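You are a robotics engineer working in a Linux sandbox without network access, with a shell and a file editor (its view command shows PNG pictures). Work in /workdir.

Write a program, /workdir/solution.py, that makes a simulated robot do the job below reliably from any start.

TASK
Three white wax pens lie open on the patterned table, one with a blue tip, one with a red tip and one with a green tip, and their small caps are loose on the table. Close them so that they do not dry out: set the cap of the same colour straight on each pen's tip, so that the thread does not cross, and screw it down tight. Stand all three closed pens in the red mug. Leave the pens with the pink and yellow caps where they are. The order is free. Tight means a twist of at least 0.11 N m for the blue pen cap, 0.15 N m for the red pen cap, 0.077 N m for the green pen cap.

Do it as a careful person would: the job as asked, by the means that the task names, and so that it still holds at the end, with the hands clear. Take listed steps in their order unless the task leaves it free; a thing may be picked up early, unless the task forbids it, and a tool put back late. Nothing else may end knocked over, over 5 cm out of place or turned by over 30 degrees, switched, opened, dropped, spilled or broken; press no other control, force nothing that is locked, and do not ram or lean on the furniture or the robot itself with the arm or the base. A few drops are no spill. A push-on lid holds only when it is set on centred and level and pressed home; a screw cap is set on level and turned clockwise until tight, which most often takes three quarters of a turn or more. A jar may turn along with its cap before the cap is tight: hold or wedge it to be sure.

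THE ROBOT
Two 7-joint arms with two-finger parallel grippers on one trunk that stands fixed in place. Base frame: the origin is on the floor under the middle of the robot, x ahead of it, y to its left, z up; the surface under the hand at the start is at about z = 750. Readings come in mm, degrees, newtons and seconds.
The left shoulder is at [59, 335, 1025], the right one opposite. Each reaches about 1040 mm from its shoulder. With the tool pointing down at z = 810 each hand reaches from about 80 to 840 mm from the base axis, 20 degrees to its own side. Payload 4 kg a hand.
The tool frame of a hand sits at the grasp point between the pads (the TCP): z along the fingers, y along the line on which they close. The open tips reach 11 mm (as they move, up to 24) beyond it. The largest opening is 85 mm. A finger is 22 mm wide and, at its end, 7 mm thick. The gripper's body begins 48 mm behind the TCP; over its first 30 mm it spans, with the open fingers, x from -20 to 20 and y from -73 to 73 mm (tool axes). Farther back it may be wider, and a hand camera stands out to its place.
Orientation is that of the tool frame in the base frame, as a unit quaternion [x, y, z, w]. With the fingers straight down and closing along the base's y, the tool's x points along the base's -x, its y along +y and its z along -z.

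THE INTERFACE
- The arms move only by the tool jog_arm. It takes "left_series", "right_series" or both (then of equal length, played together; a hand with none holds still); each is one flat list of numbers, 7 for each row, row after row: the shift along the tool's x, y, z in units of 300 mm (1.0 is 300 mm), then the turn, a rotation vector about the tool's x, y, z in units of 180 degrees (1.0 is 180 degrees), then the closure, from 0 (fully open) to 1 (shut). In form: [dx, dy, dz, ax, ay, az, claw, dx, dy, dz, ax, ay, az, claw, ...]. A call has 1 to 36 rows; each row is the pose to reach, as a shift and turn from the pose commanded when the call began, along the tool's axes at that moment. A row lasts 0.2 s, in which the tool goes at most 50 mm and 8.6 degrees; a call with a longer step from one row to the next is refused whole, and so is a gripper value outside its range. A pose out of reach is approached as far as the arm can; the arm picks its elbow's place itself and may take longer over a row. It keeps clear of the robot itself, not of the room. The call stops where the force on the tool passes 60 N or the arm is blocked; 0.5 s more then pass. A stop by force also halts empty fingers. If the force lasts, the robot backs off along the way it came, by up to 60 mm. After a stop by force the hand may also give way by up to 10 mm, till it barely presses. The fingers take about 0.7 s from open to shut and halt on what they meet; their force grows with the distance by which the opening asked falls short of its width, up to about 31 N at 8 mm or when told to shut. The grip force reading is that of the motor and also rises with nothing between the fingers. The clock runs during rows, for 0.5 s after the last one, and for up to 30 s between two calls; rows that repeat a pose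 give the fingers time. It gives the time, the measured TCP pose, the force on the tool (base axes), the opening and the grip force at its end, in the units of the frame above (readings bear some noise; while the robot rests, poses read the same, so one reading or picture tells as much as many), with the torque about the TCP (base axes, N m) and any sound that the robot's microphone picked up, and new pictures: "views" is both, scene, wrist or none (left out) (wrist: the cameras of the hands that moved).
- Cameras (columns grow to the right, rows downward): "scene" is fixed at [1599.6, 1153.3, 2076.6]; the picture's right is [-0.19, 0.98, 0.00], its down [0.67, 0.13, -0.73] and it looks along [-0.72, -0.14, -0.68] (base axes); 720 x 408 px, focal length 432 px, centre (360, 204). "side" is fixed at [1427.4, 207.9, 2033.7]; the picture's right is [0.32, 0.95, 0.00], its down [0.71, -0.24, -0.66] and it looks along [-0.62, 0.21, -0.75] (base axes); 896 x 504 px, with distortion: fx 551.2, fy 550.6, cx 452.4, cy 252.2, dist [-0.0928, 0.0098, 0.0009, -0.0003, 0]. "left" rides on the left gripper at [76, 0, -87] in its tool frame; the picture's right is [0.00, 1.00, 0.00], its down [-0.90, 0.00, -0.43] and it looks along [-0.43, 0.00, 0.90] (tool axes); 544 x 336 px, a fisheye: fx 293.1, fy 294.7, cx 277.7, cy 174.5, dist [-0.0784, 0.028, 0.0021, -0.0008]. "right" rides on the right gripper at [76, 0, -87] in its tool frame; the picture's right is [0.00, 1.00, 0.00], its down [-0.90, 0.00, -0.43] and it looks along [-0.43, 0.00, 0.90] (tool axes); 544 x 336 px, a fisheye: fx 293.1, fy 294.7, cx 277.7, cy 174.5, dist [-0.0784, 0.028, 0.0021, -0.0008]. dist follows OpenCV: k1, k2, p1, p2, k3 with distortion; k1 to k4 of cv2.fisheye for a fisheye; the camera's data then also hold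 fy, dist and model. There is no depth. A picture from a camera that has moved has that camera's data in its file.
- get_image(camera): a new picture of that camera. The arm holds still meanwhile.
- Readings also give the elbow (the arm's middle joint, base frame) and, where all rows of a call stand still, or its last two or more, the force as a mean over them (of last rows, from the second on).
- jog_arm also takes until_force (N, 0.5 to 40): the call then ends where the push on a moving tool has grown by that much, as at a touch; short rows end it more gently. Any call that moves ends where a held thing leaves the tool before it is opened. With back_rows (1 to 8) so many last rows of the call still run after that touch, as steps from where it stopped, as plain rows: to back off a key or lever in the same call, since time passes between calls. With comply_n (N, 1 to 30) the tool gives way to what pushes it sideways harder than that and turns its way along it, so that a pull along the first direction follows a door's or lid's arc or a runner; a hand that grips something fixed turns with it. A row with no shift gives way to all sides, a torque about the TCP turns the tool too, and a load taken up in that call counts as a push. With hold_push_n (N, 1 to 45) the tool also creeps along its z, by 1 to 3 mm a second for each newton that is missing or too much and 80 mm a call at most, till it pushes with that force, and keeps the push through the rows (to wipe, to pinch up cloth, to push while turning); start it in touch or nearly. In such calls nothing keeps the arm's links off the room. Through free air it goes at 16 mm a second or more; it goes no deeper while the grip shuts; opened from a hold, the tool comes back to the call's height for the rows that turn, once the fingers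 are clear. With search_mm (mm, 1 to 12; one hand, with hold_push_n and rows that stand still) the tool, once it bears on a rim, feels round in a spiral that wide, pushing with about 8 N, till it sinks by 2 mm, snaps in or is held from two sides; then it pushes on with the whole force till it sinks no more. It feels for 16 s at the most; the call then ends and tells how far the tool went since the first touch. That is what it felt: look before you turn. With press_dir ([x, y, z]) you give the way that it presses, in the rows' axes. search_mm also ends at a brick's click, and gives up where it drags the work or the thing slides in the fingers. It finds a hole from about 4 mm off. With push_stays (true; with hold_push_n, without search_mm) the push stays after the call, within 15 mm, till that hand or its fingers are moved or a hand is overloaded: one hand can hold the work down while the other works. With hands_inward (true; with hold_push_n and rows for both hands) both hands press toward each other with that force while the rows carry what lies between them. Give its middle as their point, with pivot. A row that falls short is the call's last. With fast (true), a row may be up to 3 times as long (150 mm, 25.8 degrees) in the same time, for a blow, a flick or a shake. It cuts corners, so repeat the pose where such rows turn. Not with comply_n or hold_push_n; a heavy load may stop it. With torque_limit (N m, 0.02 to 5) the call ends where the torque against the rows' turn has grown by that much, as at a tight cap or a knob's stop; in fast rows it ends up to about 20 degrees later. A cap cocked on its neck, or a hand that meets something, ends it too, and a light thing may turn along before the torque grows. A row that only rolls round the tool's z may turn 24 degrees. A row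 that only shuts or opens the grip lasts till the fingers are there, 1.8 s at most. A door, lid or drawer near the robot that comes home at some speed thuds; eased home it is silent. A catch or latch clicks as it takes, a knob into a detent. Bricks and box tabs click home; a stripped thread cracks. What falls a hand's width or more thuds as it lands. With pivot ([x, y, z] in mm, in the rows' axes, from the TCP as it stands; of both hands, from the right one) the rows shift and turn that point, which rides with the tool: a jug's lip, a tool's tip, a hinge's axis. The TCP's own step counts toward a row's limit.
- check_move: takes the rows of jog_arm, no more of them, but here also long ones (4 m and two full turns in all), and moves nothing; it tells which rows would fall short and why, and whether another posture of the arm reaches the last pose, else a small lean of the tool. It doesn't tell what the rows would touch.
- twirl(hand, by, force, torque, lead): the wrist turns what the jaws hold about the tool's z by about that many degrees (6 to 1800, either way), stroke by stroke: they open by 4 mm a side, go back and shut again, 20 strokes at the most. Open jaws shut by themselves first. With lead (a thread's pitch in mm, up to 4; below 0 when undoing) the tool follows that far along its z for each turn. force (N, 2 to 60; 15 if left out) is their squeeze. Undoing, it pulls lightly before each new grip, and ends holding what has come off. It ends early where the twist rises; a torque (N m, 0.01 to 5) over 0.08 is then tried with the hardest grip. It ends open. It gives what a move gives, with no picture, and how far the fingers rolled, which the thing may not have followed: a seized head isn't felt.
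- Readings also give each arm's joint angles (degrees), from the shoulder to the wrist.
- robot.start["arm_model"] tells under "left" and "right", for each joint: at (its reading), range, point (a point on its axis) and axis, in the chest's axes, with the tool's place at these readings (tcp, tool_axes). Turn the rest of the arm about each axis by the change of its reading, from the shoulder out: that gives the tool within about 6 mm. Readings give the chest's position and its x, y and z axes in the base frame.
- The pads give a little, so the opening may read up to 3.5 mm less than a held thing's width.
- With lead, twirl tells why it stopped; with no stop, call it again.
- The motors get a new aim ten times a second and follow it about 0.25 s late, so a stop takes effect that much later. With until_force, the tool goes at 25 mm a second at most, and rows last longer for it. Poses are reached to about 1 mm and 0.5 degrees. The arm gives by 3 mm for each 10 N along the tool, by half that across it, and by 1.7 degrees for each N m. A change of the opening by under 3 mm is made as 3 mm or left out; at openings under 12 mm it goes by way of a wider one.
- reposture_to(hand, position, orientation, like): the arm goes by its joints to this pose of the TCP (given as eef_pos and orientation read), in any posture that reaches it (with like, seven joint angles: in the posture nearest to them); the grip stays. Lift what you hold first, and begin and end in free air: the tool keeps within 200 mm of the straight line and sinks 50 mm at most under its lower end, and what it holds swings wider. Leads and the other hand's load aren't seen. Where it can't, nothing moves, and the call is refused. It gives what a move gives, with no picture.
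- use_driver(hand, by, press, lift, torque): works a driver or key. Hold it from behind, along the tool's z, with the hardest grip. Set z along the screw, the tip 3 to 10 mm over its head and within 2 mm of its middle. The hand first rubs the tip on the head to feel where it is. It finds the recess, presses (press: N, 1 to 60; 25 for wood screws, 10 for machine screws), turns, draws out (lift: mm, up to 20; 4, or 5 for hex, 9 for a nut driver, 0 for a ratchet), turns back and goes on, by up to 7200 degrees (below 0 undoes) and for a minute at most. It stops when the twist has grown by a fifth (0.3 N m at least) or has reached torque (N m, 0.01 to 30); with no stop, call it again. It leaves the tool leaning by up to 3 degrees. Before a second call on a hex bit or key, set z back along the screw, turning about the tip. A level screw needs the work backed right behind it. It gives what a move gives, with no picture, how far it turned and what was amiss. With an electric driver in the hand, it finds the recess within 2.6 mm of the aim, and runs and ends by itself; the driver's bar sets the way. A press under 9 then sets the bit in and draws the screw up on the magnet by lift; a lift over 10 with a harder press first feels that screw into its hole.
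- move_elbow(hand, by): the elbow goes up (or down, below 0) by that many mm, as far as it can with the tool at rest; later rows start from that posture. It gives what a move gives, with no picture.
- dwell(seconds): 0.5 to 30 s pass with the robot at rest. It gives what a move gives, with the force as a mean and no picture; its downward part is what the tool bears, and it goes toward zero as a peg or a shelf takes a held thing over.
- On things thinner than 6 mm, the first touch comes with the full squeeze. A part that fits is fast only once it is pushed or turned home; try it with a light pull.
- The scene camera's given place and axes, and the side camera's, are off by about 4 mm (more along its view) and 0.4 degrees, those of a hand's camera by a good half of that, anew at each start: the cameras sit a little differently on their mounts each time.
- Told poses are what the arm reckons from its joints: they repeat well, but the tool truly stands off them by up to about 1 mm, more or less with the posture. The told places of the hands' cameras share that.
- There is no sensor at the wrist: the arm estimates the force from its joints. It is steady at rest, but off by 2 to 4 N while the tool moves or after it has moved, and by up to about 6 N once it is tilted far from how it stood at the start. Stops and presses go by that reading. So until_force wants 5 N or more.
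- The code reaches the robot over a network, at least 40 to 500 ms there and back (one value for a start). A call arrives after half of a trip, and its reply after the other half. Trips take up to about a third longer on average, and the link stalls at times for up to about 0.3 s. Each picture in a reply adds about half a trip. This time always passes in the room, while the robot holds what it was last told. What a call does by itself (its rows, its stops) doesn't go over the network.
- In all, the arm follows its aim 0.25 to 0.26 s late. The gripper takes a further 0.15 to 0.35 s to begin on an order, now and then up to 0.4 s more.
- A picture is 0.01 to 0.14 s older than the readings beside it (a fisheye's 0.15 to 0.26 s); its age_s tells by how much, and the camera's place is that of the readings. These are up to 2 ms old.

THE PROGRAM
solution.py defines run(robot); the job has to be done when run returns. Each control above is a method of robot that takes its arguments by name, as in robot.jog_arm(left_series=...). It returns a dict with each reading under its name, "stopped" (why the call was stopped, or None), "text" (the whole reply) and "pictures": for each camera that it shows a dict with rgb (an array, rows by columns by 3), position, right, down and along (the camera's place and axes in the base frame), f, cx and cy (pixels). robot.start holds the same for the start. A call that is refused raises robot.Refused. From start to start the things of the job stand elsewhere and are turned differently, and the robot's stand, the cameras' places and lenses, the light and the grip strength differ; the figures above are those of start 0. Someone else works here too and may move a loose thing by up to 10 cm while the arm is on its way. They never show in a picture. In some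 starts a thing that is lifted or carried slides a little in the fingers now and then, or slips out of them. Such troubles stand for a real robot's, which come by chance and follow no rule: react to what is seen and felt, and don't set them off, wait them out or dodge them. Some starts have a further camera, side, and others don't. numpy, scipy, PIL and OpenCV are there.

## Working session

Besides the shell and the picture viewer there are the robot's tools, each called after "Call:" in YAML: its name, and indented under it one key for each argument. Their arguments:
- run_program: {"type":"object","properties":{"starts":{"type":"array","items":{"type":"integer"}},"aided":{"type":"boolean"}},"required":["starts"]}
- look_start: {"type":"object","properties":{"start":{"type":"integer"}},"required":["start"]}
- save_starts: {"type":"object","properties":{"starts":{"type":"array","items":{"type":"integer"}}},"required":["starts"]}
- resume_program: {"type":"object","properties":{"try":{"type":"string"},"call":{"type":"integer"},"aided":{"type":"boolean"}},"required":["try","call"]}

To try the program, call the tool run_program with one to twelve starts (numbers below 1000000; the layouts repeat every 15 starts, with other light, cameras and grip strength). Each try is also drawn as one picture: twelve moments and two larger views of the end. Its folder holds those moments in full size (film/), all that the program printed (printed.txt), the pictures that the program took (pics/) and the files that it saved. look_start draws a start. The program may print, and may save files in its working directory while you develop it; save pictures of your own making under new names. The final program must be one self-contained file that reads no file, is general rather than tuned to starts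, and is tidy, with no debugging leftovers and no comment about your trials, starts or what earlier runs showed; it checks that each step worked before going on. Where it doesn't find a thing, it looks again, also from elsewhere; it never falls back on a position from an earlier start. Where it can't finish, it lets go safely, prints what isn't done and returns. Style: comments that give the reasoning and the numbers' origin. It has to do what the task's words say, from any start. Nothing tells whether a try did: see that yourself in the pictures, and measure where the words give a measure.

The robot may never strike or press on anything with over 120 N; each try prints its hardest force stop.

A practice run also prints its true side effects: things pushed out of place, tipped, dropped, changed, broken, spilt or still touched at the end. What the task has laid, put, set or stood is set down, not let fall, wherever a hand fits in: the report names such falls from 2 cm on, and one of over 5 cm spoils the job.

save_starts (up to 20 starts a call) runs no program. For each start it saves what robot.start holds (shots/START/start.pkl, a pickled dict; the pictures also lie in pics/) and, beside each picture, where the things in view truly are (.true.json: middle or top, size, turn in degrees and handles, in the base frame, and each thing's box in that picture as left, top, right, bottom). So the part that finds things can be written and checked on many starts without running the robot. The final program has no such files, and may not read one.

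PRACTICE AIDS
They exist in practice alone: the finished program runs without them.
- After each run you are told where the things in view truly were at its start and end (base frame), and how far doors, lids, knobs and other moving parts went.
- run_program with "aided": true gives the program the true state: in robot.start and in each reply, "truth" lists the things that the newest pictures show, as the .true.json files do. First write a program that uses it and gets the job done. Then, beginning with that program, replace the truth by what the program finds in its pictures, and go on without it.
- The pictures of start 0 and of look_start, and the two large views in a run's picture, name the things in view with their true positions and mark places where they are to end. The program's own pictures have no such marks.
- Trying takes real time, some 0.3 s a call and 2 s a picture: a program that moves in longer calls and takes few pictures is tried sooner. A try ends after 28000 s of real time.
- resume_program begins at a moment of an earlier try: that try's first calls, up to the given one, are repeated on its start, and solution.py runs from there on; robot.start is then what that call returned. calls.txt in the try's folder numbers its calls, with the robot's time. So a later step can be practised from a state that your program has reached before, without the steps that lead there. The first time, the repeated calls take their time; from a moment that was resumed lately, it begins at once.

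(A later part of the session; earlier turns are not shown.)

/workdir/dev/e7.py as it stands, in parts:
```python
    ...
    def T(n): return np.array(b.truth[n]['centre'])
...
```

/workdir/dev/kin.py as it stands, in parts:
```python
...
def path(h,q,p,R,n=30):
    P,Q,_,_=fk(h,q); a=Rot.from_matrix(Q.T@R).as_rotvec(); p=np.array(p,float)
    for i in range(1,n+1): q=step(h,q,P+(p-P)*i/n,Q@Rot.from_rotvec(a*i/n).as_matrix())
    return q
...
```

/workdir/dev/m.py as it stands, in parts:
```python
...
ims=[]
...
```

View /workdir/runs/010_start7/film.png

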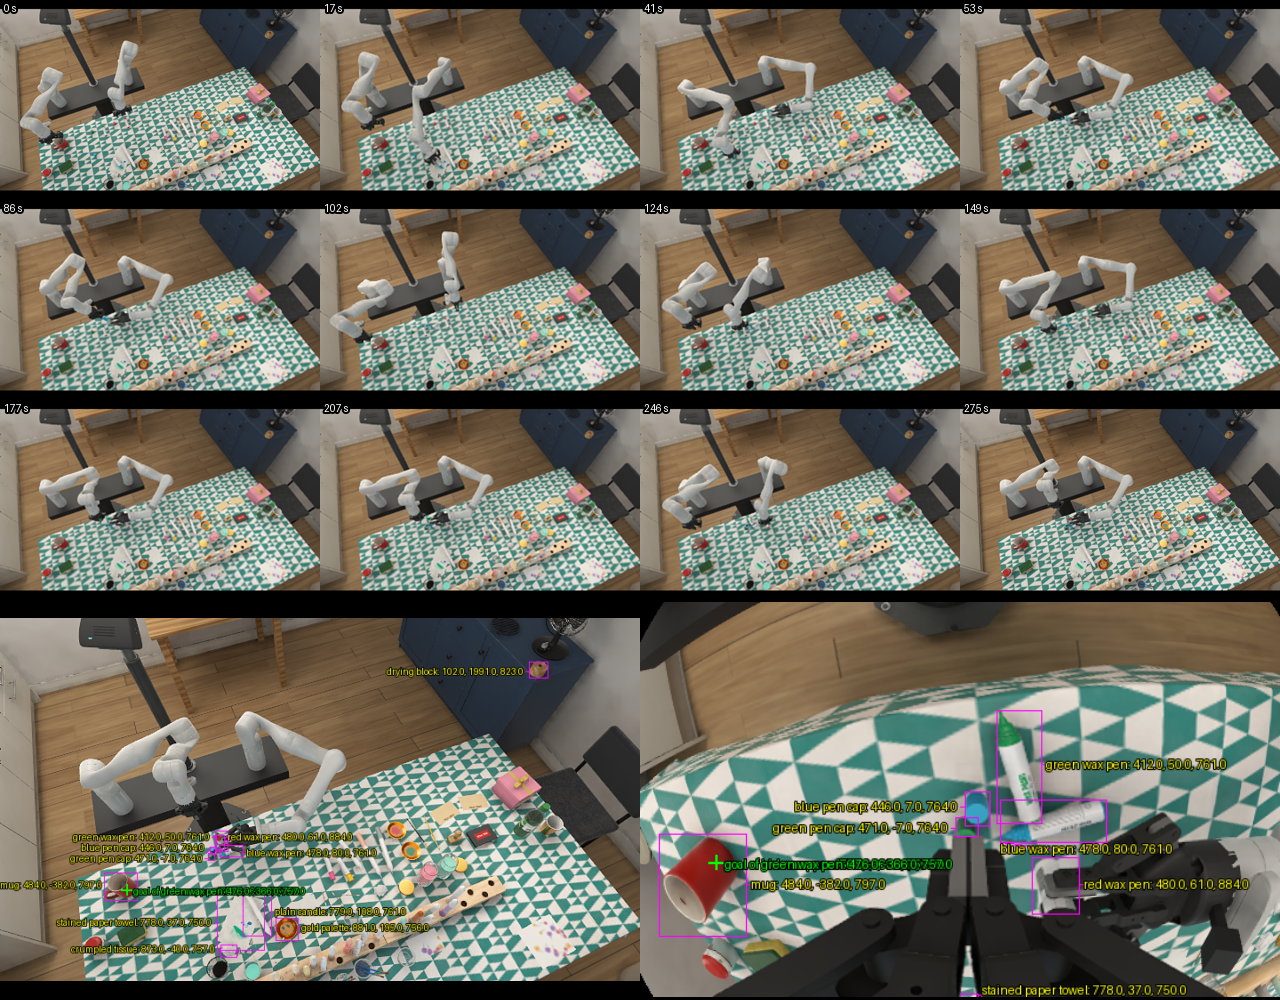

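```bash
cd /workdir; python3 -c "
import pickle,numpy as np
np.set_printoptions(precision=0,suppress=True,linewidth=220)
for n in range(30):
    s=pickle.load(open(f'shots/{n}/start.pkl','rb'))
    print(n,*[np.array(s[h+k]) for h in ('left','right') for k in ('_eef_pos','_joint angles','_elbow')], s['chest position'], list(s['pictures']))
"; python3 -c "
import pickle,json
s=pickle.load(open('/workdir/shots/7/start.pkl','rb'))
print(s['text']); print(s.keys())
for t in json.load(open('/workdir/shots/7/pics/000_scene.true.json')): print(t)
" | cut -c1-250
```

```text
0 [ 505.  202. 1013.] [ -8.  27. -38.  83.  17.  75. 149.] [ 246.  363. 1401.] [ 498. -218.  979.] [-21.  34. -58.  89.  30.  73. 139.] [ 274. -421. 1376.] [0.0, -0.0, 1024.7] ['scene', 'right', 'left', 'side']
1 [ 475.  263. 1070.] [-25.  22. -51.  83.  17.  83. 155.] [ 196.  403. 1416.] [ 449. -100. 1053.] [ 13.  22. -27.  80.  10.  80. 141.] [ 213. -302. 1416.] [0.0, 0.1, 1024.8] ['scene', 'right', 'left', 'side']
2 [ 507.  196. 1026.] [ -7.  27. -38.  81.  16.  78. 149.] [ 246.  359. 1401.] [ 551. -298.  974.] [-30.  42. -62.  81.  37.  79. 146.] [ 298. -474. 1341.] [-0.3, -0.1, 1024.7] ['scene', 'right', 'left', 'side']
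3 [490. 234. 981.] [-15.  27. -41.  91.  19.  69. 150.] [ 238.  386. 1402.] [ 495. -223. 1015.] [-24.  34. -64.  85.  31.  80. 139.] [ 266. -432. 1377.] [-0.1, 0.0, 1024.8] ['scene', 'right', 'left', 'side']
4 [ 524.  142. 1030.] [ -1.  33. -42.  73.  21.  82. 141.] [ 285.  341. 1380.] [ 493. -229.  976.] [-23.  34. -58.  91.  30.  72. 140.] [ 267. -427. 1378.] [-0.1, -0.0, 1024.8] ['scene', 'right', 'left', 'side']
5 [ 525.  142. 1009.] [  5.  31. -28.  76.  14.  77. 146.] [ 272.  316. 1388.] [ 527. -322.  972.] [-32.  36. -57.  87.  31.  74. 152.] [ 263. -469. 1366.] [-0.2, -0.1, 1024.9] ['scene', 'right', 'left', 'side']
6 [545. 311. 990.] [-34.  46. -74.  81.  43.  85. 142.] [ 298.  506. 1324.] [ 511. -184. 1020.] [-10.  31. -46.  80.  22.  79. 143.] [ 267. -374. 1388.] [0.1, -0.2, 1024.6] ['scene', 'right', 'left', 'side']
7 [512. 181. 969.] [ -7.  32. -41.  86.  22.  70. 143.] [ 279.  365. 1382.] [ 523. -343.  969.] [  40.   40.   74.   91.  -39.   79. -142.] [ 276. -159. 1343.] [-0.0, 0.0, 1024.7] ['scene', 'right', 'left', 'side']
8 [520. 157. 972.] [ -4.  35. -43.  82.  24.  73. 140.] [ 295.  355. 1373.] [ 470. -272. 1045.] [-38.  36. -81.  88.  35.  86. 138.] [ 242. -489. 1369.] [-0.0, 0.0, 1024.8] ['scene', 'right', 'left', 'side']
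9 [ 520.  157. 1011.] [ -4.  32. -42.  77.  21.  78. 142.] [ 281.  351. 1383.] [ 473. -267. 1077.] [-36.  31. -75.  82.  30.  89. 142.] [ 227. -463. 1387.] [-0.1, -0.0, 1024.9] ['scene', 'right', 'left', 'side']
10 [548. 303. 990.] [-19.  32. -36.  81.  19.  74. 161.] [ 264.  406. 1385.] [ 508. -192. 1019.] [-13.  32. -51.  81.  25.  79. 142.] [ 270. -388. 1385.] [-0.0, 0.1, 1024.8] ['scene', 'right', 'left', 'side']
11 [494. 228. 992.] [-28.  40. -73.  89.  39.  80. 132.] [ 290.  464. 1351.] [ 518. -162. 1005.] [ -3.  31. -39.  79.  20.  76. 144.] [ 275. -348. 1386.] [-0.1, -0.1, 1024.8] ['scene', 'right', 'left', 'side']
12 [ 431.  161. 1070.] [-16.  24. -61.  85.  20.  84. 136.] [ 213.  384. 1413.] [ 431. -160. 1063.] [ -7.  19. -44.  86.  13.  80. 143.] [ 189. -353. 1425.] [0.0, -0.0, 1024.8] ['scene', 'right', 'left', 'side']
13 [ 508.  193. 1009.] [ -6.  28. -36.  82.  16.  75. 149.] [ 251.  355. 1399.] [ 486. -245. 1003.] [-23.  28. -52.  90.  23.  74. 148.] [ 234. -413. 1399.] [-0.0, -0.1, 1024.8] ['scene', 'right', 'left', 'side']
14 [513. 180. 998.] [ -9.  32. -46.  82.  23.  76. 142.] [ 276.  372. 1384.] [ 518. -162.  977.] [ -6.  34. -45.  82.  24.  73. 140.] [ 292. -362. 1374.] [0.1, -0.0, 1024.8] ['scene', 'right', 'left', 'side']
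15 [ 512.  182. 1031.] [ -7.  29. -42.  78.  20.  80. 145.] [ 261.  363. 1393.] [ 491. -232. 1007.] [-25.  32. -62.  88.  29.  77. 141.] [ 257. -431. 1383.] [-0.1, 0.1, 1024.7] ['scene', 'right', 'left', 'side']
16 [516. 356. 986.] [  28.   28.   48.   90.  -21.   72. -156.] [ 240.  242. 1395.] [ 508. -194.  969.] [-13.  33. -48.  87.  26.  71. 141.] [ 280. -387. 1379.] [-0.1, 0.1, 1024.7] ['scene', 'right', 'left', 'side']
17 [520. 159. 982.] [ -4.  34. -41.  81.  22.  73. 141.] [ 288.  353. 1378.] [ 507. -195. 1000.] [-12.  31. -48.  84.  23.  75. 143.] [ 267. -384. 1387.] [0.1, -0.0, 1024.8] ['scene', 'right', 'left', 'side']
18 [ 491.  232. 1047.] [-16.  24. -44.  82.  17.  80. 152.] [ 222.  385. 1409.] [ 483. -249.  991.] [-24.  28. -52.  92.  23.  72. 148.] [ 235. -415. 1398.] [-0.1, 0.2, 1024.7] ['scene', 'right', 'left', 'side']
19 [511. 184. 979.] [-17.  39. -62.  84.  35.  77. 132.] [ 308.  414. 1355.] [ 476. -261. 1009.] [-27.  27. -55.  91.  22.  74. 149.] [ 220. -421. 1403.] [0.1, -0.1, 1024.8] ['scene', 'right', 'left', 'side']
20 [ 522.  149. 1029.] [ -2.  32. -42.  74.  21.  82. 142.] [ 281.  346. 1382.] [ 497. -218. 1017.] [-20.  30. -55.  85.  25.  78. 143.] [ 254. -408. 1390.] [-0.1, 0.2, 1024.8] ['scene', 'right', 'left', 'side']
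21 [ 505.  198. 1020.] [ -7.  27. -36.  82.  16.  76. 150.] [ 245.  358. 1402.] [ 439. -138. 1071.] [  0.  20. -38.  82.  12.  82. 142.] [ 198. -336. 1422.] [-0.0, 0.1, 1024.8] ['scene', 'right', 'left', 'side']
22 [ 525.  139. 1025.] [ -1.  33. -42.  73.  22.  82. 141.] [ 288.  340. 1378.] [ 420. -188. 1067.] [-15.  16. -48.  89.  12.  80. 146.] [ 166. -367. 1430.] [-0.1, -0.1, 1024.8] ['scene', 'right', 'left', 'side']
23 [ 506.  198. 1051.] [ -9.  27. -41.  78.  17.  82. 149.] [ 243.  366. 1402.] [ 460. -290. 1024.] [-43.  39. -86.  92.  39.  85. 135.] [ 242. -516. 1355.] [-0.0, 0.2, 1024.8] ['scene', 'right', 'left', 'side']
24 [ 490.  234. 1033.] [-17.  25. -45.  85.  18.  78. 151.] [ 224.  388. 1408.] [ 487. -241. 1042.] [-30.  35. -74.  84.  34.  86. 137.] [ 261. -459. 1371.] [0.0, 0.1, 1024.7] ['scene', 'right', 'left', 'side']
25 [ 506.  199. 1010.] [-14.  31. -49.  83.  23.  77. 144.] [ 263.  387. 1389.] [ 486. -242. 1058.] [-28.  31. -66.  82.  28.  85. 143.] [ 240. -437. 1390.] [0.2, 0.0, 1024.7] ['scene', 'right', 'left', 'side']
26 [ 503.  205. 1035.] [-22.  36. -68.  80.  33.  85. 136.] [ 283.  429. 1367.] [ 509. -188. 1049.] [-11.  30. -48.  76.  22.  83. 144.] [ 260. -377. 1392.] [-0.1, -0.2, 1024.8] ['scene', 'right', 'left', 'side']
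27 [ 499.  216. 1014.] [-11.  26. -39.  85.  17.  75. 150.] [ 237.  371. 1404.] [ 505. -203. 1055.] [-14.  29. -50.  77.  22.  84. 145.] [ 250. -386. 1396.] [0.1, -0.1, 1024.8] ['scene', 'right', 'left', 'side']
28 [501. 210. 974.] [-15.  31. -47.  89.  24.  70. 144.] [ 266.  392. 1386.] [ 561. -280.  975.] [-26.  43. -62.  79.  38.  80. 145.] [ 310. -464. 1336.] [0.1, -0.2, 1024.8] ['scene', 'right', 'left', 'side']
29 [509. 192. 974.] [-11.  32. -45.  86.  24.  71. 142.] [ 276.  379. 1383.] [ 503. -207. 1002.] [-16.  31. -51.  85.  24.  76. 143.] [ 263. -395. 1388.] [0.0, 0.2, 1024.8] ['scene', 'right', 'left', 'side']
t: 0.0
left_eef_pos: [512.4, 180.7, 969.2]
left_orientation: [0.0, 1.0, 0.0, 0.0]
left_wrist_force: [0.0, 0.0, 0.0]
left_moment: [0.0, 0.0, 0.0]
left_opening: 85.1
left_gripper_force: 0.1
left_joint angles: [-7.2, 32.4, -41.3, 85.6, 22.0, 70.3, 143.0]
left_elbow: [278.9, 365.0, 1382.0]
right_eef_pos: [522.9, -343.3, 968.8]
right_orientation: [0.0, 1.0, 0.0, 0.0]
right_wrist_force: [0.0, 0.0, 0.0]
right_moment: [0.0, 0.0, 0.0]
right_opening: 85.1
right_gripper_force: 0.0
right_joint angles: [40.4, 40.1, 73.9, 91.0, -39.1, 78.9, -142.2]
right_elbow: [275.9, -159.0, 1343.0]
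chest position: [-0.0, 0.0, 1024.7]
chest axes: [[1.0, -0.0002, 0.0], [0.0002, 1.0, 0.0], [0.0, 0.0, 1.0]]
dict_keys(['stopped', 'text', 't', 'left_eef_pos', 'left_orientation', 'left_wrist_force', 'left_moment', 'left_opening', 'left_gripper_force', 'left_joint angles', 'left_elbow', 'right_eef_pos', 'right_orientation', 'right_wrist_force', 'right_momen
time_s
things
```

```bash
cd /workdir; cat dev/m.py; cat dev/t3.py | head -40; ls runs/00[2357]*/*.pkl; cat > dev/mp.py <<'E'
# montage of pickled pictures: mp.py out cols scale file[:cam]...
import sys,pickle,numpy as np,cv2,os
out,cols,sc=sys.argv[1],int(sys.argv[2]),float(sys.argv[3]); ims=[]
for f in sys.argv[4:]:
    f,_,cam=f.partition(':'); d=pickle.load(open(f,'rb'))
    for c,p in d['pictures'].items():
        if (cam and c!=cam) or c not in('left','right'): continue
        im=cv2.resize(np.array(p['rgb'])[:,:,::-1].astype('uint8'),None,fx=sc,fy=sc,interpolation=cv2.INTER_CUBIC)
        cv2.putText(im,os.path.basename(f)[:-4]+' '+c,(3,14),0,.45,(0,255,255),1); ims.append(im)
while len(ims)%cols: ims.append(ims[0]*0)
cv2.imwrite(out,np.vstack([np.hstack(ims[i:i+cols]) for i in range(0,len(ims),cols)]))
E
R=runs/010_start7; python3 dev/mp.py v/a.png 3 1 $R/p01* $R/p02* $R/p04* $R/p08* $R/p09* $R/p11* $R/p14* $R/p15* $R/p16* $R/p17* $R/p18* $R/p21* $R/p29* $R/p30* $R/p36*
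```

```text
#!/usr/bin/env python3
# montage: m.py out cols scale files...
import sys,cv2,numpy as np,os
out,cols,sc=sys.argv[1],int(sys.argv[2]),float(sys.argv[3]); fs=sys.argv[4:]
ims=[]
for f in fs:
    im=cv2.imread(f); im=cv2.resize(im,(int(544*sc),int(336*sc)),interpolation=cv2.INTER_CUBIC if sc>1 else cv2.INTER_AREA)
    cv2.putText(im,os.path.basename(f)[:-4],(30,16),0,0.5,(0,0,0),3);cv2.putText(im,os.path.basename(f)[:-4],(30,16),0,0.5,(0,255,255),1); ims.append(im)
while len(ims)%cols: ims.append(np.zeros_like(ims[0]))
cv2.imwrite(out,np.vstack([np.hstack(ims[i:i+cols]) for i in range(0,len(ims),cols)]))
import pickle,cv2,numpy as np,json
def proj(p,X):
    R=np.array([p['right'],p['down'],p['along']]); c=(np.atleast_2d(X)-p['position'])@R.T
    r=np.hypot(c[:,0],c[:,1]); th=np.arctan2(r,c[:,2]); k=p['dist']; td=th*(1+k[0]*th**2+k[1]*th**4+k[2]*th**6+k[3]*th**8)
    return np.c_[p['cx']+p['f']*td*c[:,0]/r,p['cy']+p['fy']*td*c[:,1]/r]
np.set_printoptions(precision=2,suppress=True,linewidth=220)
for s in range(0,60,2):
  d=pickle.load(open(f'../shots/{s}/start.pkl','rb'))
  for h in ('left','right')[s//2%2:][:1]:
    p=d['pictures'][h]; im=p['rgb'].astype(np.float32)
    hsv=cv2.cvtColor(im/255,cv2.COLOR_RGB2HSV)
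    c=im[20:200,120:430].reshape(-1,3); hs=hsv[20:200,120:430].reshape(-1,3)
    teal=np.median(c[c[:,0]<0.75*c[:,1]],0); white=np.median(c[(c[:,0]>0.9*c[:,1])],0)
    def hv(c): 
        x=cv2.cvtColor(np.float32([[c]])/255,cv2.COLOR_RGB2HSV)[0,0]; return '%s h%d s%.2f'%(c.astype(int),x[0],x[1])
    out=f'{s} {h[0]} W{white.astype(int)} T{hv(teal)}'
    for t in sorted(json.load(open(f'../shots/{s}/pics/000_{h}.true.json'))['things'],key=lambda t:t['name']):
        if t['name'] in('green pen cap','blue pen cap','red pen cap'):
            u,v=proj(p,np.array(t['centre'])+[0,0,4])[0].round().astype(int)
            if 4<u<540 and 4<v<330: out+=' '+t['name'][0].upper()+hv(np.median(im[v-3:v+4,u-3:u+4].reshape(-1,3),0))
    print(out)
runs/002_start0/p01_over_pen.pkl
runs/002_start0/p02_near_pen.pkl
runs/002_start0/p03_at_pen.pkl
runs/002_start0/p04_grip_pen.pkl
runs/002_start0/p05_lift_pen.pkl
runs/002_start0/p06_upright.pkl
runs/002_start0/p07_over_cap.pkl
runs/002_start0/p08_near_cap.pkl
runs/002_start0/p09_at_cap.pkl
runs/002_start0/p10_grip_cap.pkl
runs/002_start0/p11_lift_cap.pkl
runs/002_start0/p12_lift_cap2.pkl
runs/002_start0/p13_under.pkl
runs/002_start0/p14_above.pkl
runs/002_start0/p15_above_left.pkl
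runs/002_start0/p16_side.pkl
runs/003_start0/p01_under.pkl
runs/003_start0/p02_above.pkl
runs/003_start0/p03_above_left.pkl
runs/003_start0/p04_above2.pkl
runs/003_start0/p05_above_left2.pkl
runs/003_start0/p06_touch.pkl
runs/003_start0/p07_touch_left.pkl
runs/003_start0/p08_twirled_left.pkl
runs/003_start0/p09_twirled_right.pkl
runs/005_start0/p01_above_left.pkl
runs/005_start0/p02_end_left.pkl
runs/007_start0/p01_on_0_2.pkl
runs/007_start0/p02_turned_0_2.pkl
runs/007_start0/p03_on_0_4.pkl
runs/007_start0/p04_turned_0_4.pkl
runs/007_start0/p05_on_4_0.pkl
runs/007_start0/p06_turned_4_0.pkl
runs/007_start0/p07_on_7_0.pkl
runs/007_start0/p08_turned_7_0.pkl
runs/007_start0/p09_on_10_0.pkl
runs/007_start0/p10_turned_10_0.pkl
runs/007_start0/p11_on_15_0.pkl
runs/007_start0/p12_turned_15_0.pkl
```

View /workdir/v/a.png

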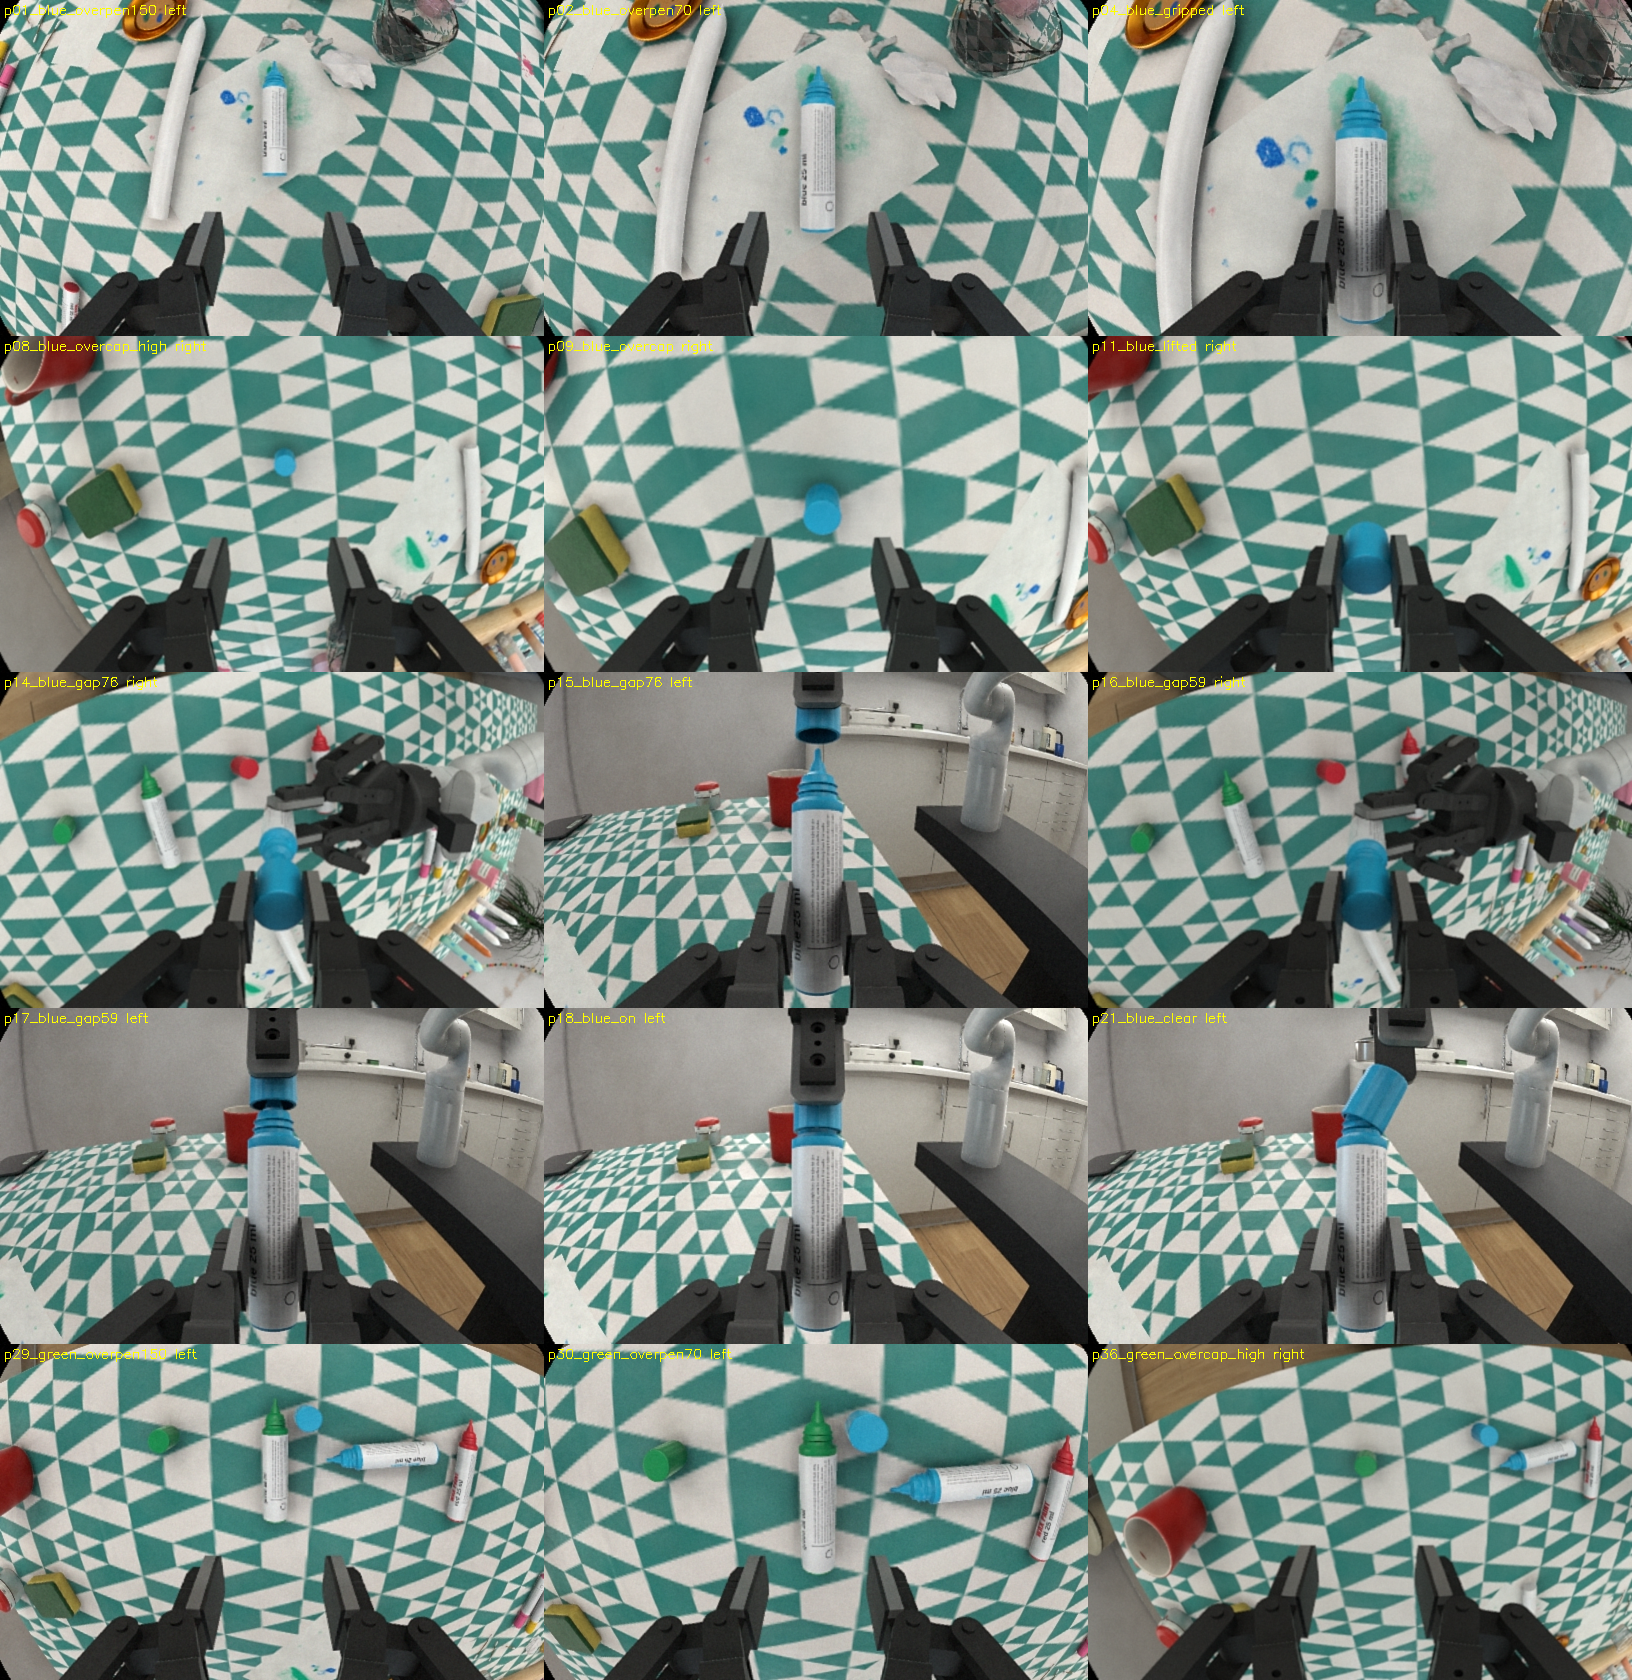

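```bash
cd /workdir; python3 -c "
import pickle,cv2,numpy as np
rows=[]
for s,h in ((0,'left'),(7,'right'),(3,'left'),(22,'right')):
    p=pickle.load(open(f'shots/{s}/start.pkl','rb'))['pictures'][h]; im=p['rgb'][:,:,::-1]
    c=np.hstack([im[195:336,110:210],im[195:336,345:445]])
    c=(255*(c/255.)**0.6).astype('uint8')
    rows.append(cv2.resize(c,None,fx=4,fy=4,interpolation=cv2.INTER_CUBIC))
cv2.imwrite('v/a.png',np.vstack([np.hstack(rows[:2]),np.hstack(rows[2:])]))
print({k:v for k,v in p.items() if k!='rgb'})
"; ls dev
```

```text
{'position': array([ 344.2, -186.9, 1154.5]), 'right': array([1.2e-03, 1.0e+00, 4.0e-04]), 'down': array([ 0.9024, -0.0013,  0.431 ]), 'along': array([ 4.310e-01, -1.000e-04, -9.024e-01]), 'f': 293.1, 'cx': 277.7, 'cy': 174.5, 'fy': 294.7, 'dist': array([-0.0784,  0.028 ,  0.0021, -0.0008]), 'model': 'fisheye', 'age_s': 0.231}
base0.py
base1.py
e1.py
e2.py
e3.py
e4.py
e5.py
e6.py
e7.py
kin.py
m.py
mp.py
t1.py
t2.py
t3.py
```

View /workdir/v/a.png

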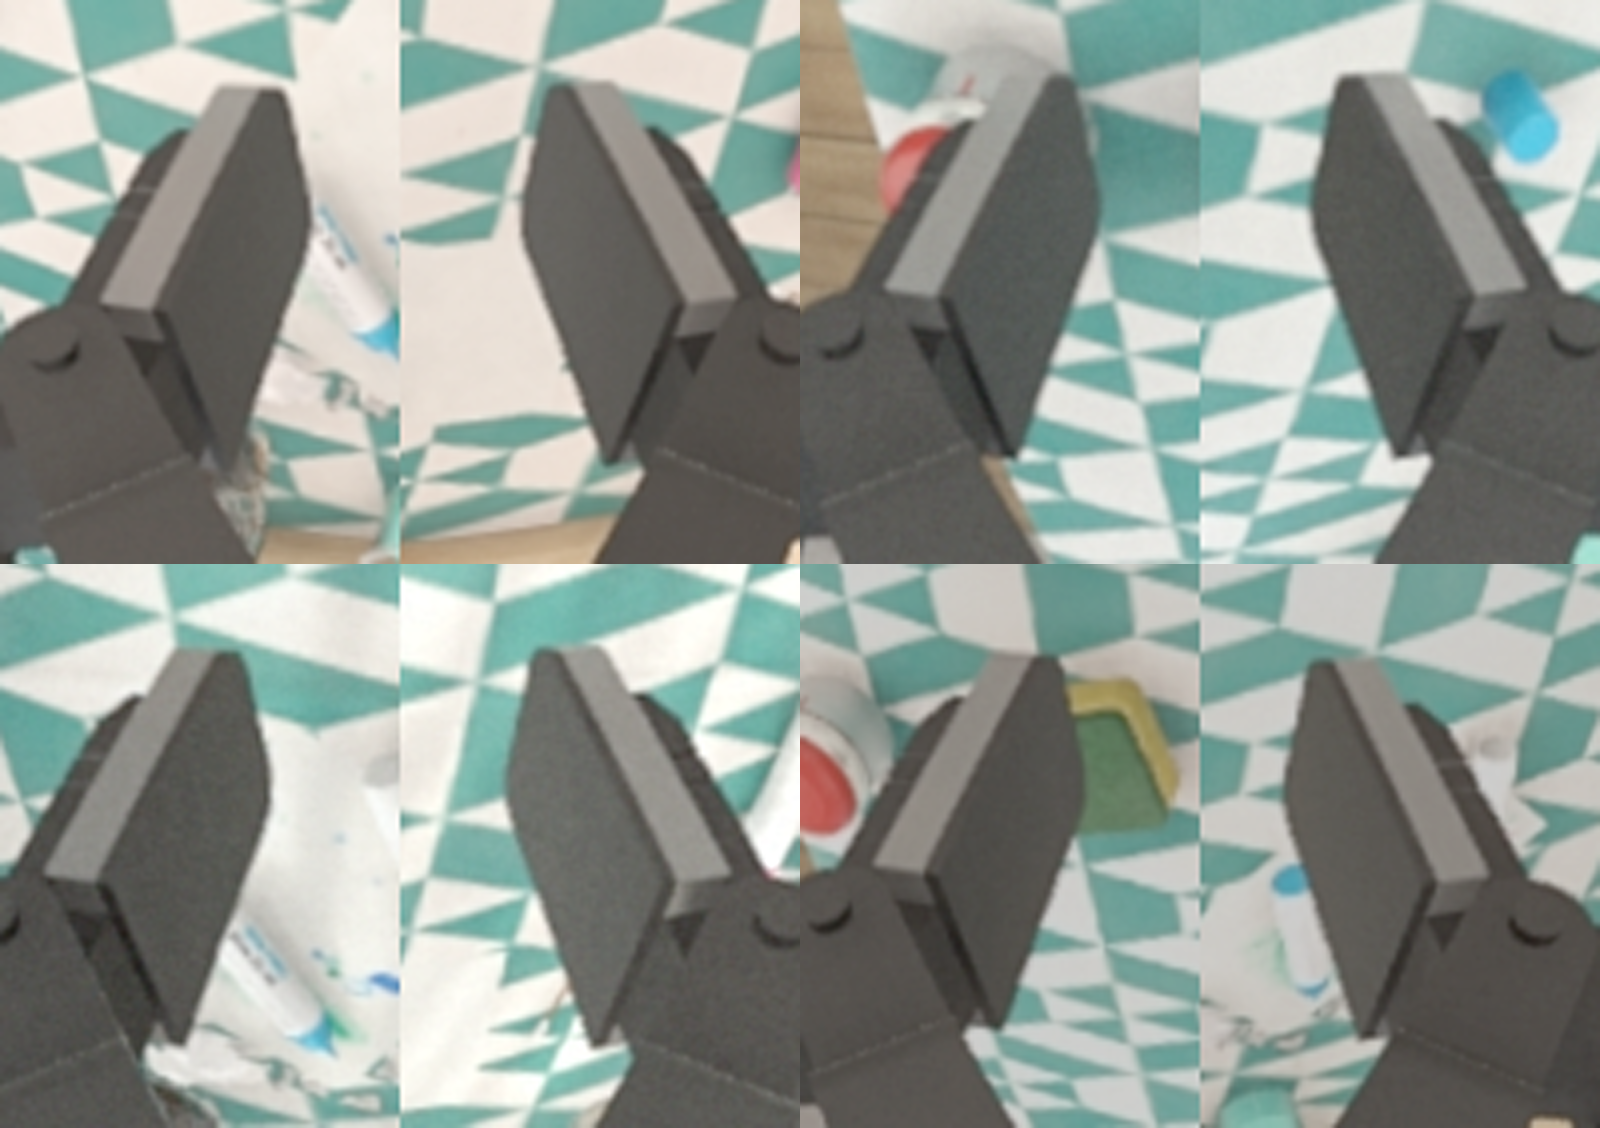

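```bash
cd /workdir/dev; cat > c1.py <<'E'
import pickle,cv2,numpy as np,itertools,time
from scipy.spatial.transform import Rotation as Rot
from scipy.optimize import minimize
from scipy.ndimage import map_coordinates
np.set_printoptions(precision=2,suppress=True,linewidth=200)
def lens(p,c):
    r=np.hypot(c[...,0],c[...,1]); th=np.arctan2(r,c[...,2]); k=p['dist']; td=th*(1+k[0]*th**2+k[1]*th**4+k[2]*th**6+k[3]*th**8)
    return np.stack([p['cx']+p['f']*td*c[...,0]/r,p['cy']+p['fy']*td*c[...,1]/r],-1)
def edges(g):
    yi,yo,zr,xf,zt,yt=g
    E=[((11,yi,-24),(11,yi,8),(0,1,0)),((11,yo,-24),(11,yo,0),(0,-1,0)),((11,44.5,zr),(11,49.5,zr),(0,0,1)),
       ((xf,42.5,-22),(xf,42.5,7),(0,-1,0)),((-8,yt,11),(8,yt,11),(0,-1,0)),((11,43.5,zt),(11,48.5,zt),(0,0,1))]
    P=np.vstack([np.linspace(a,b,12) for a,b,n in E]); N=np.repeat([n for a,b,n in E],12,0).astype(float)
    m=np.array([1,-1,1]); return np.vstack([P,P*m]),np.vstack([N,N*m])
D=[]
for s in range(60):
    d=pickle.load(open(f'../shots/{s}/start.pkl','rb'))
    for h in('left','right'):
        p=d['pictures'][h]; A=np.array([p['right'],p['down'],p['along']]).T
        R=Rot.from_quat(d[h+'_orientation']).as_matrix(); t=np.array(d[h+'_eef_pos'])
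        L=np.log(p['rgb'].max(2).astype(np.float32)+10)
        D.append((s,h,p,R.T@A,R.T@(p['position']-t),[cv2.GaussianBlur(L,(0,0),b) for b in(2,.8)]))
def score(d,m,g,lev,w):
    s,h,p,A,e,L=d; P,N=edges(g); m=np.atleast_2d(m)
    X=(np.stack([P+w*N,P-w*N])-e)@A
    X=X[None]-m[:,None,None,:3]
    if m.shape[1]>3: X=X@Rot.from_rotvec(np.radians(m[0,3:])).as_matrix()
    uv=lens(p,X); v=map_coordinates(L[lev],[uv[...,1],uv[...,0]],order=1,mode='nearest')
    return np.tanh((v[:,0]-v[:,1])/.7).mean(-1)
g=np.array([43.7,50,-26.5,-11,11,42.5])
grid=np.array(list(itertools.product(np.arange(-8,8.1,1),np.arange(-8,8.1,1),np.arange(-10,10.1,2))))
M=[]
for d in D:
    sc=score(d,grid,g,0,1.0); M.append(np.r_[grid[sc.argmax()],0,0,0])
for it in range(3):
    S=[]
    for i,d in enumerate(D):
        r=minimize(lambda m:-score(d,m,g,1,.5)[0]+.004*(m[3:]**2).sum(),M[i],method='Powell',options=dict(xtol=.01,ftol=1e-4,direc=np.eye(6)*.2)); M[i]=r.x; S.append(-r.fun)
    M=np.array(M); print('mean',M.mean(0),'sd',M.std(0),'max',abs(M).max(0),'score',np.percentile(S,[0,5,50,100]))
    r=minimize(lambda g:-np.mean([score(d,m,g,1,.5)[0] for d,m in zip(D[::2],M[::2])]),g,method='Powell',options=dict(xtol=.01,ftol=1e-4,direc=np.eye(6)*.2)); g=r.x; print(g,-r.fun)
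pickle.dump({(d[0],d[1]):m for d,m in zip(D,M)},open('mounts.pkl','wb'))
print(np.array([d[4] for d in D]).std(0),np.array([d[4] for d in D]).mean(0))
E
time python3 c1.py
```

```text
mean [ 0.32  0.22  0.33  0.13  0.05 -0.  ] sd [1.54 1.79 2.52 0.27 0.13 0.17] max [4.8  4.38 7.28 1.11 0.55 0.54] score [0.39 0.43 0.47 0.52]
[ 44.09  49.38 -26.35 -10.22   7.71  42.66] 0.58185875
mean [0.3  0.27 0.18 0.16 0.07 0.01] sd [1.54 1.69 2.59 0.23 0.12 0.17] max [4.81 4.7  7.11 0.72 0.48 0.45] score [0.48 0.52 0.59 0.67]
[ 44.12  49.41 -26.28 -10.18   7.8   42.73] 0.60713536
mean [0.27 0.23 0.15 0.17 0.08 0.01] sd [1.53 1.69 2.59 0.22 0.13 0.17] max [4.8  4.66 7.07 0.72 0.5  0.45] score [0.48 0.53 0.59 0.67]
[ 44.16  49.46 -26.24 -10.12   7.88  42.74] 0.6089309
[0.51 0.51 0.2 ] [ 75.69  -0.04 -87.17]
real	0m23.966s
user	0m22.899s
sys	0m1.136s
```

```bash
cd /workdir/dev; python3 -c "
import pickle,glob,numpy as np
from scipy.spatial.transform import Rotation as Rot
np.set_printoptions(precision=2,suppress=True,linewidth=200)
for H in ('left','right'):
  for f in sorted(glob.glob('../runs/002_start0/*.pkl'))+sorted(glob.glob('../runs/010_start7/*.pkl'))[:42]:
    d=pickle.load(open(f,'rb'))
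    for h,p in d['pictures'].items():
        if h!=H: continue
        R=Rot.from_quat(d[h+'_orientation']).as_matrix(); t=np.array(d[h+'_eef_pos'])
        e=R.T@(p['position']-t)-[75.7,0,-87.2]
        print(f[8:11],f[19:-4].ljust(25),h,'tool',e,'world',R@e,R.T@p['along']*100,d[h+'_orientation'])
"
```

```text
002 p01_over_pen              left tool [0.47 0.3  0.05] world [-0.47  0.3  -0.05] [-43.12  -0.13  90.22] [0.0, 1.0, 0.0, -0.001]
002 p02_near_pen              left tool [ 0.68  0.05 -0.15] world [-0.67  0.05  0.15] [-42.99  -0.09  90.28] [0.001, 1.0, 0.0, -0.001]
002 p03_at_pen                left tool [ 0.47  0.1  -0.05] world [-0.47  0.1   0.05] [-43.06  -0.16  90.25] [0.0, 1.0, 0.0, -0.001]
002 p04_grip_pen              left tool [ 0.37 -0.05 -0.05] world [-0.37 -0.05  0.05] [-43.08  -0.06  90.24] [0.001, 1.0, 0.0, -0.001]
002 p05_lift_pen              left tool [ 0.87 -0.27  0.05] world [-0.87 -0.27 -0.05] [-43.11  -0.01  90.23] [0.0, 1.0, -0.001, -0.001]
002 p06_upright               left tool [-0.03  0.21 -0.  ] world [-0.2  -0.07 -0.03] [-42.84   0.19  90.36] [0.579, -0.405, 0.58, 0.406]
002 p13_under                 left tool [ 0.14  0.72 -0.  ] world [-0.68 -0.24  0.14] [-43.05  -0.07  90.26] [0.579, -0.412, 0.577, 0.404]
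002 p15_above_left            left tool [ 0.07  0.44 -0.03] world [-0.42 -0.12  0.07] [-42.98   0.07  90.28] [0.579, -0.412, 0.577, 0.403]
010 p01_blue_overpen150       left tool [ 0.42  0.13 -0.02] world [0.38 0.   0.21] [-42.98   0.06  90.29] [0.955, 0.166, 0.241, -0.043]
010 p02_blue_overpen70        left tool [ 0.26  0.51 -0.6 ] world [ 0.12 -0.49  0.66] [-42.82   0.01  90.37] [0.955, 0.171, 0.239, -0.039]
010 p03_blue_overpen70        left tool [-0.22  0.48  0.11] world [ 0.03 -0.51 -0.2 ] [-42.9   -0.04  90.33] [0.956, 0.17, 0.236, -0.041]
010 p04_blue_gripped          left tool [-0.11  0.54 -0.17] world [ 0.01 -0.57  0.1 ] [-42.79   0.02  90.39] [0.955, 0.167, 0.239, -0.045]
010 p05_blue_lifted           left tool [-0.13  0.69  0.32] world [ 0.26 -0.63 -0.34] [-42.95  -0.16  90.31] [0.955, 0.167, 0.24, -0.044]
010 p06_blue_carried          left tool [ 0.84 -0.27 -0.09] world [ 0.15 -0.87  0.08] [-43.22   0.05  90.18] [-0.654, 0.756, 0.001, -0.001]
010 p07_blue_upright          left tool [0.5  0.2  0.93] world [-0.33 -0.89  0.5 ] [-43.38  -0.06  90.1 ] [-0.465, 0.533, -0.465, -0.533]
010 p13_blue_under            left tool [ 0.4  -0.1   0.54] world [ 0.03 -0.55  0.4 ] [-43.25   0.04  90.17] [0.464, -0.534, 0.464, 0.534]
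010 p15_blue_gap76            left tool [0.2  0.25 0.76] world [-0.36 -0.72  0.2 ] [-43.24  -0.17  90.17] [0.463, -0.534, 0.463, 0.534]
010 p17_blue_gap59            left tool [0.3  0.07 0.76] world [-0.17 -0.75  0.3 ] [-43.24   0.02  90.17] [-0.464, 0.534, -0.464, -0.534]
010 p18_blue_on               left tool [ 0.3  -0.38  0.75] world [ 0.27 -0.79  0.3 ] [-43.12   0.28  90.22] [0.465, -0.533, 0.465, 0.533]
010 p19_blue_tight            left tool [ 0.1  -0.28  0.64] world [ 0.19 -0.67  0.1 ] [-43.05   0.02  90.26] [-0.464, 0.533, -0.464, -0.533]
010 p21_blue_clear            left tool [0.2  0.35 0.78] world [-0.46 -0.72  0.2 ] [-43.24  -0.18  90.16] [0.463, -0.534, 0.463, 0.534]
010 p29_green_overpen150      left tool [-0.07 -0.   -0.25] world [ 0.08 -0.    0.25] [-43.26  -0.01  90.15] [0.001, 1.0, 0.002, -0.003]
010 p30_green_overpen70       left tool [ 0.05 -0.57 -0.4 ] world [-0.05 -0.57  0.4 ] [-43.13   0.14  90.22] [0.0, 1.0, -0.001, 0.002]
010 p31_green_overpen70       left tool [ 0.05 -0.57 -0.1 ] world [-0.05 -0.57  0.1 ] [-43.14   0.15  90.21] [0.0, 1.0, -0.001, 0.002]
010 p32_green_gripped         left tool [ 0.15 -0.23  0.1 ] world [-0.15 -0.23 -0.1 ] [-43.2    0.12  90.19] [0.0, 1.0, 0.001, -0.002]
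010 p33_green_lifted          left tool [-0.05 -0.33  0.3 ] world [ 0.05 -0.33 -0.3 ] [-43.15   0.12  90.21] [0.0, 1.0, 0.001, -0.002]
010 p34_green_carried         left tool [ 0.2  -0.45  0.29] world [ 0.42 -0.26 -0.28] [-43.06   0.09  90.25] [-0.656, 0.755, -0.001, 0.001]
010 p35_green_upright         left tool [ 0.1  -0.1   0.78] world [-0.01 -0.79  0.1 ] [-43.11   0.04  90.22] [0.466, -0.531, 0.465, 0.533]
010 p41_green_under           left tool [0.39 0.01 0.08] world [-0.02 -0.08  0.39] [-43.1   -0.16  90.23] [0.463, -0.534, 0.463, 0.535]
002 p07_over_cap              right tool [-0.67 -0.5  -0.05] world [ 0.67 -0.5   0.05] [-42.93  -0.07  90.32] [0.0, 1.0, 0.0, 0.001]
002 p08_near_cap              right tool [-0.52 -0.45  0.05] world [ 0.53 -0.45 -0.05] [-43.09  -0.03  90.24] [-0.001, 1.0, 0.0, -0.001]
002 p09_at_cap                right tool [-0.68 -0.4   0.35] world [ 0.68 -0.4  -0.35] [-43.1   -0.02  90.24] [0.0, 1.0, 0.0, -0.003]
002 p10_grip_cap              right tool [-0.78 -0.4   0.35] world [ 0.78 -0.4  -0.35] [-43.07  -0.04  90.25] [0.0, 1.0, 0.0, -0.003]
002 p11_lift_cap              right tool [-0.58 -0.63  0.25] world [ 0.58 -0.63 -0.25] [-43.08  -0.16  90.24] [0.0, 1.0, 0.001, -0.003]
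002 p12_lift_cap2             right tool [-0.38 -0.83 -0.05] world [ 0.38 -0.83  0.05] [-43.13  -0.04  90.22] [0.0, 1.0, 0.001, -0.003]
002 p14_above                 right tool [-0.43 -0.8   0.05] world [ 0.43 -0.8  -0.05] [-43.04  -0.15  90.26] [0.0, 1.0, 0.0, -0.001]
010 p08_blue_overcap_high     right tool [-0.58  0.78 -0.29] world [0.69 0.67 0.29] [-43.14   0.25  90.22] [0.08, 0.997, 0.001, 0.002]
010 p09_blue_overcap          right tool [-0.51  0.55  0.05] world [ 0.6   0.45 -0.05] [-43.13   0.12  90.22] [0.09, 0.996, 0.0, -0.001]
010 p10_blue_gripped          right tool [-0.44  0.57 -0.35] world [0.53 0.49 0.35] [-43.12   0.04  90.23] [0.085, 0.996, 0.0, -0.001]
010 p11_blue_lifted           right tool [-0.32  0.92  0.71] world [ 0.47  0.86 -0.71] [-43.1    0.15  90.22] [0.083, 0.997, 0.001, 0.0]
010 p12_blue_carried          right tool [-1.    0.66  0.36] world [1.1 0.6 0. ] [-43.07   0.06  90.26] [0.067, 0.968, 0.242, 0.019]
010 p14_blue_gap76            right tool [-0.44  0.58  0.33] world [ 0.53  0.6  -0.02] [-43.23   0.2   90.17] [0.067, 0.968, 0.241, 0.018]
010 p16_blue_gap59            right tool [-0.12  0.84  0.27] world [0.24 0.85 0.15] [-43.29   0.2   90.14] [0.068, 0.968, 0.242, 0.013]
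010 p20_blue_tight            right tool [ 0.19 -0.62  0.3 ] world [ 0.4   0.59 -0.01] [-43.09  -0.14  90.23] [0.953, -0.177, -0.026, -0.242]
010 p22_blue_clear            right tool [-0.72  0.58 -0.02] world [0.78 0.4  0.29] [-43.     0.43  90.27] [0.068, 0.968, 0.241, 0.017]
010 p23_blue_handed           right tool [-0.38  0.55  0.25] world [0.46 0.54 0.04] [-43.08   0.42  90.24] [0.069, 0.968, 0.24, 0.018]
010 p24_blue_hang             right tool [-0.49  0.36  0.72] world [ 0.57  0.46 -0.59] [-42.99   0.37  90.29] [0.076, 0.987, 0.138, 0.013]
010 p25_blue_bymug            right tool [-0.6   1.08 -0.17] world [0.78 0.96 0.17] [-43.11   0.03  90.22] [0.089, 0.996, 0.002, -0.002]
010 p26_blue_down             right tool [-0.37  0.63 -0.  ] world [ 0.48  0.56 -0.  ] [-43.24   0.25  90.17] [0.088, 0.996, 0.0, -0.002]
010 p27_blue_released         right tool [-0.39  0.53 -0.  ] world [ 0.48  0.46 -0.  ] [-43.24   0.25  90.17] [0.088, 0.996, 0.0, -0.002]
010 p28_blue_after            right tool [-0.52  0.71 -0.07] world [0.63 0.61 0.07] [-43.06   0.18  90.26] [0.088, 0.996, -0.001, 0.003]
010 p36_green_overcap_high    right tool [-0.59  0.27  0.12] world [ 0.62  0.16 -0.12] [-43.16   0.19  90.21] [0.086, 0.996, -0.002, 0.001]
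010 p37_green_overcap         right tool [-0.62  0.59  0.13] world [ 0.71  0.47 -0.13] [-43.21   0.25  90.19] [0.086, 0.996, 0.002, 0.0]
010 p38_green_gripped         right tool [-0.26  0.84  0.53] world [ 0.41  0.78 -0.53] [-43.12   0.17  90.23] [0.09, 0.996, 0.002, 0.0]
010 p39_green_lifted          right tool [-0.52  1.16  0.45] world [ 0.72  1.05 -0.44] [-43.15  -0.02  90.21] [0.09, 0.996, 0.003, 0.0]
010 p40_green_carried         right tool [-0.8   0.41  0.04] world [ 0.85  0.29 -0.04] [-43.2    0.23  90.19] [0.073, 0.997, -0.001, 0.001]
010 p42_green_gap76           right tool [-0.68  0.38 -0.01] world [0.73 0.27 0.01] [-43.04   0.23  90.27] [0.073, 0.997, -0.001, 0.002]
```

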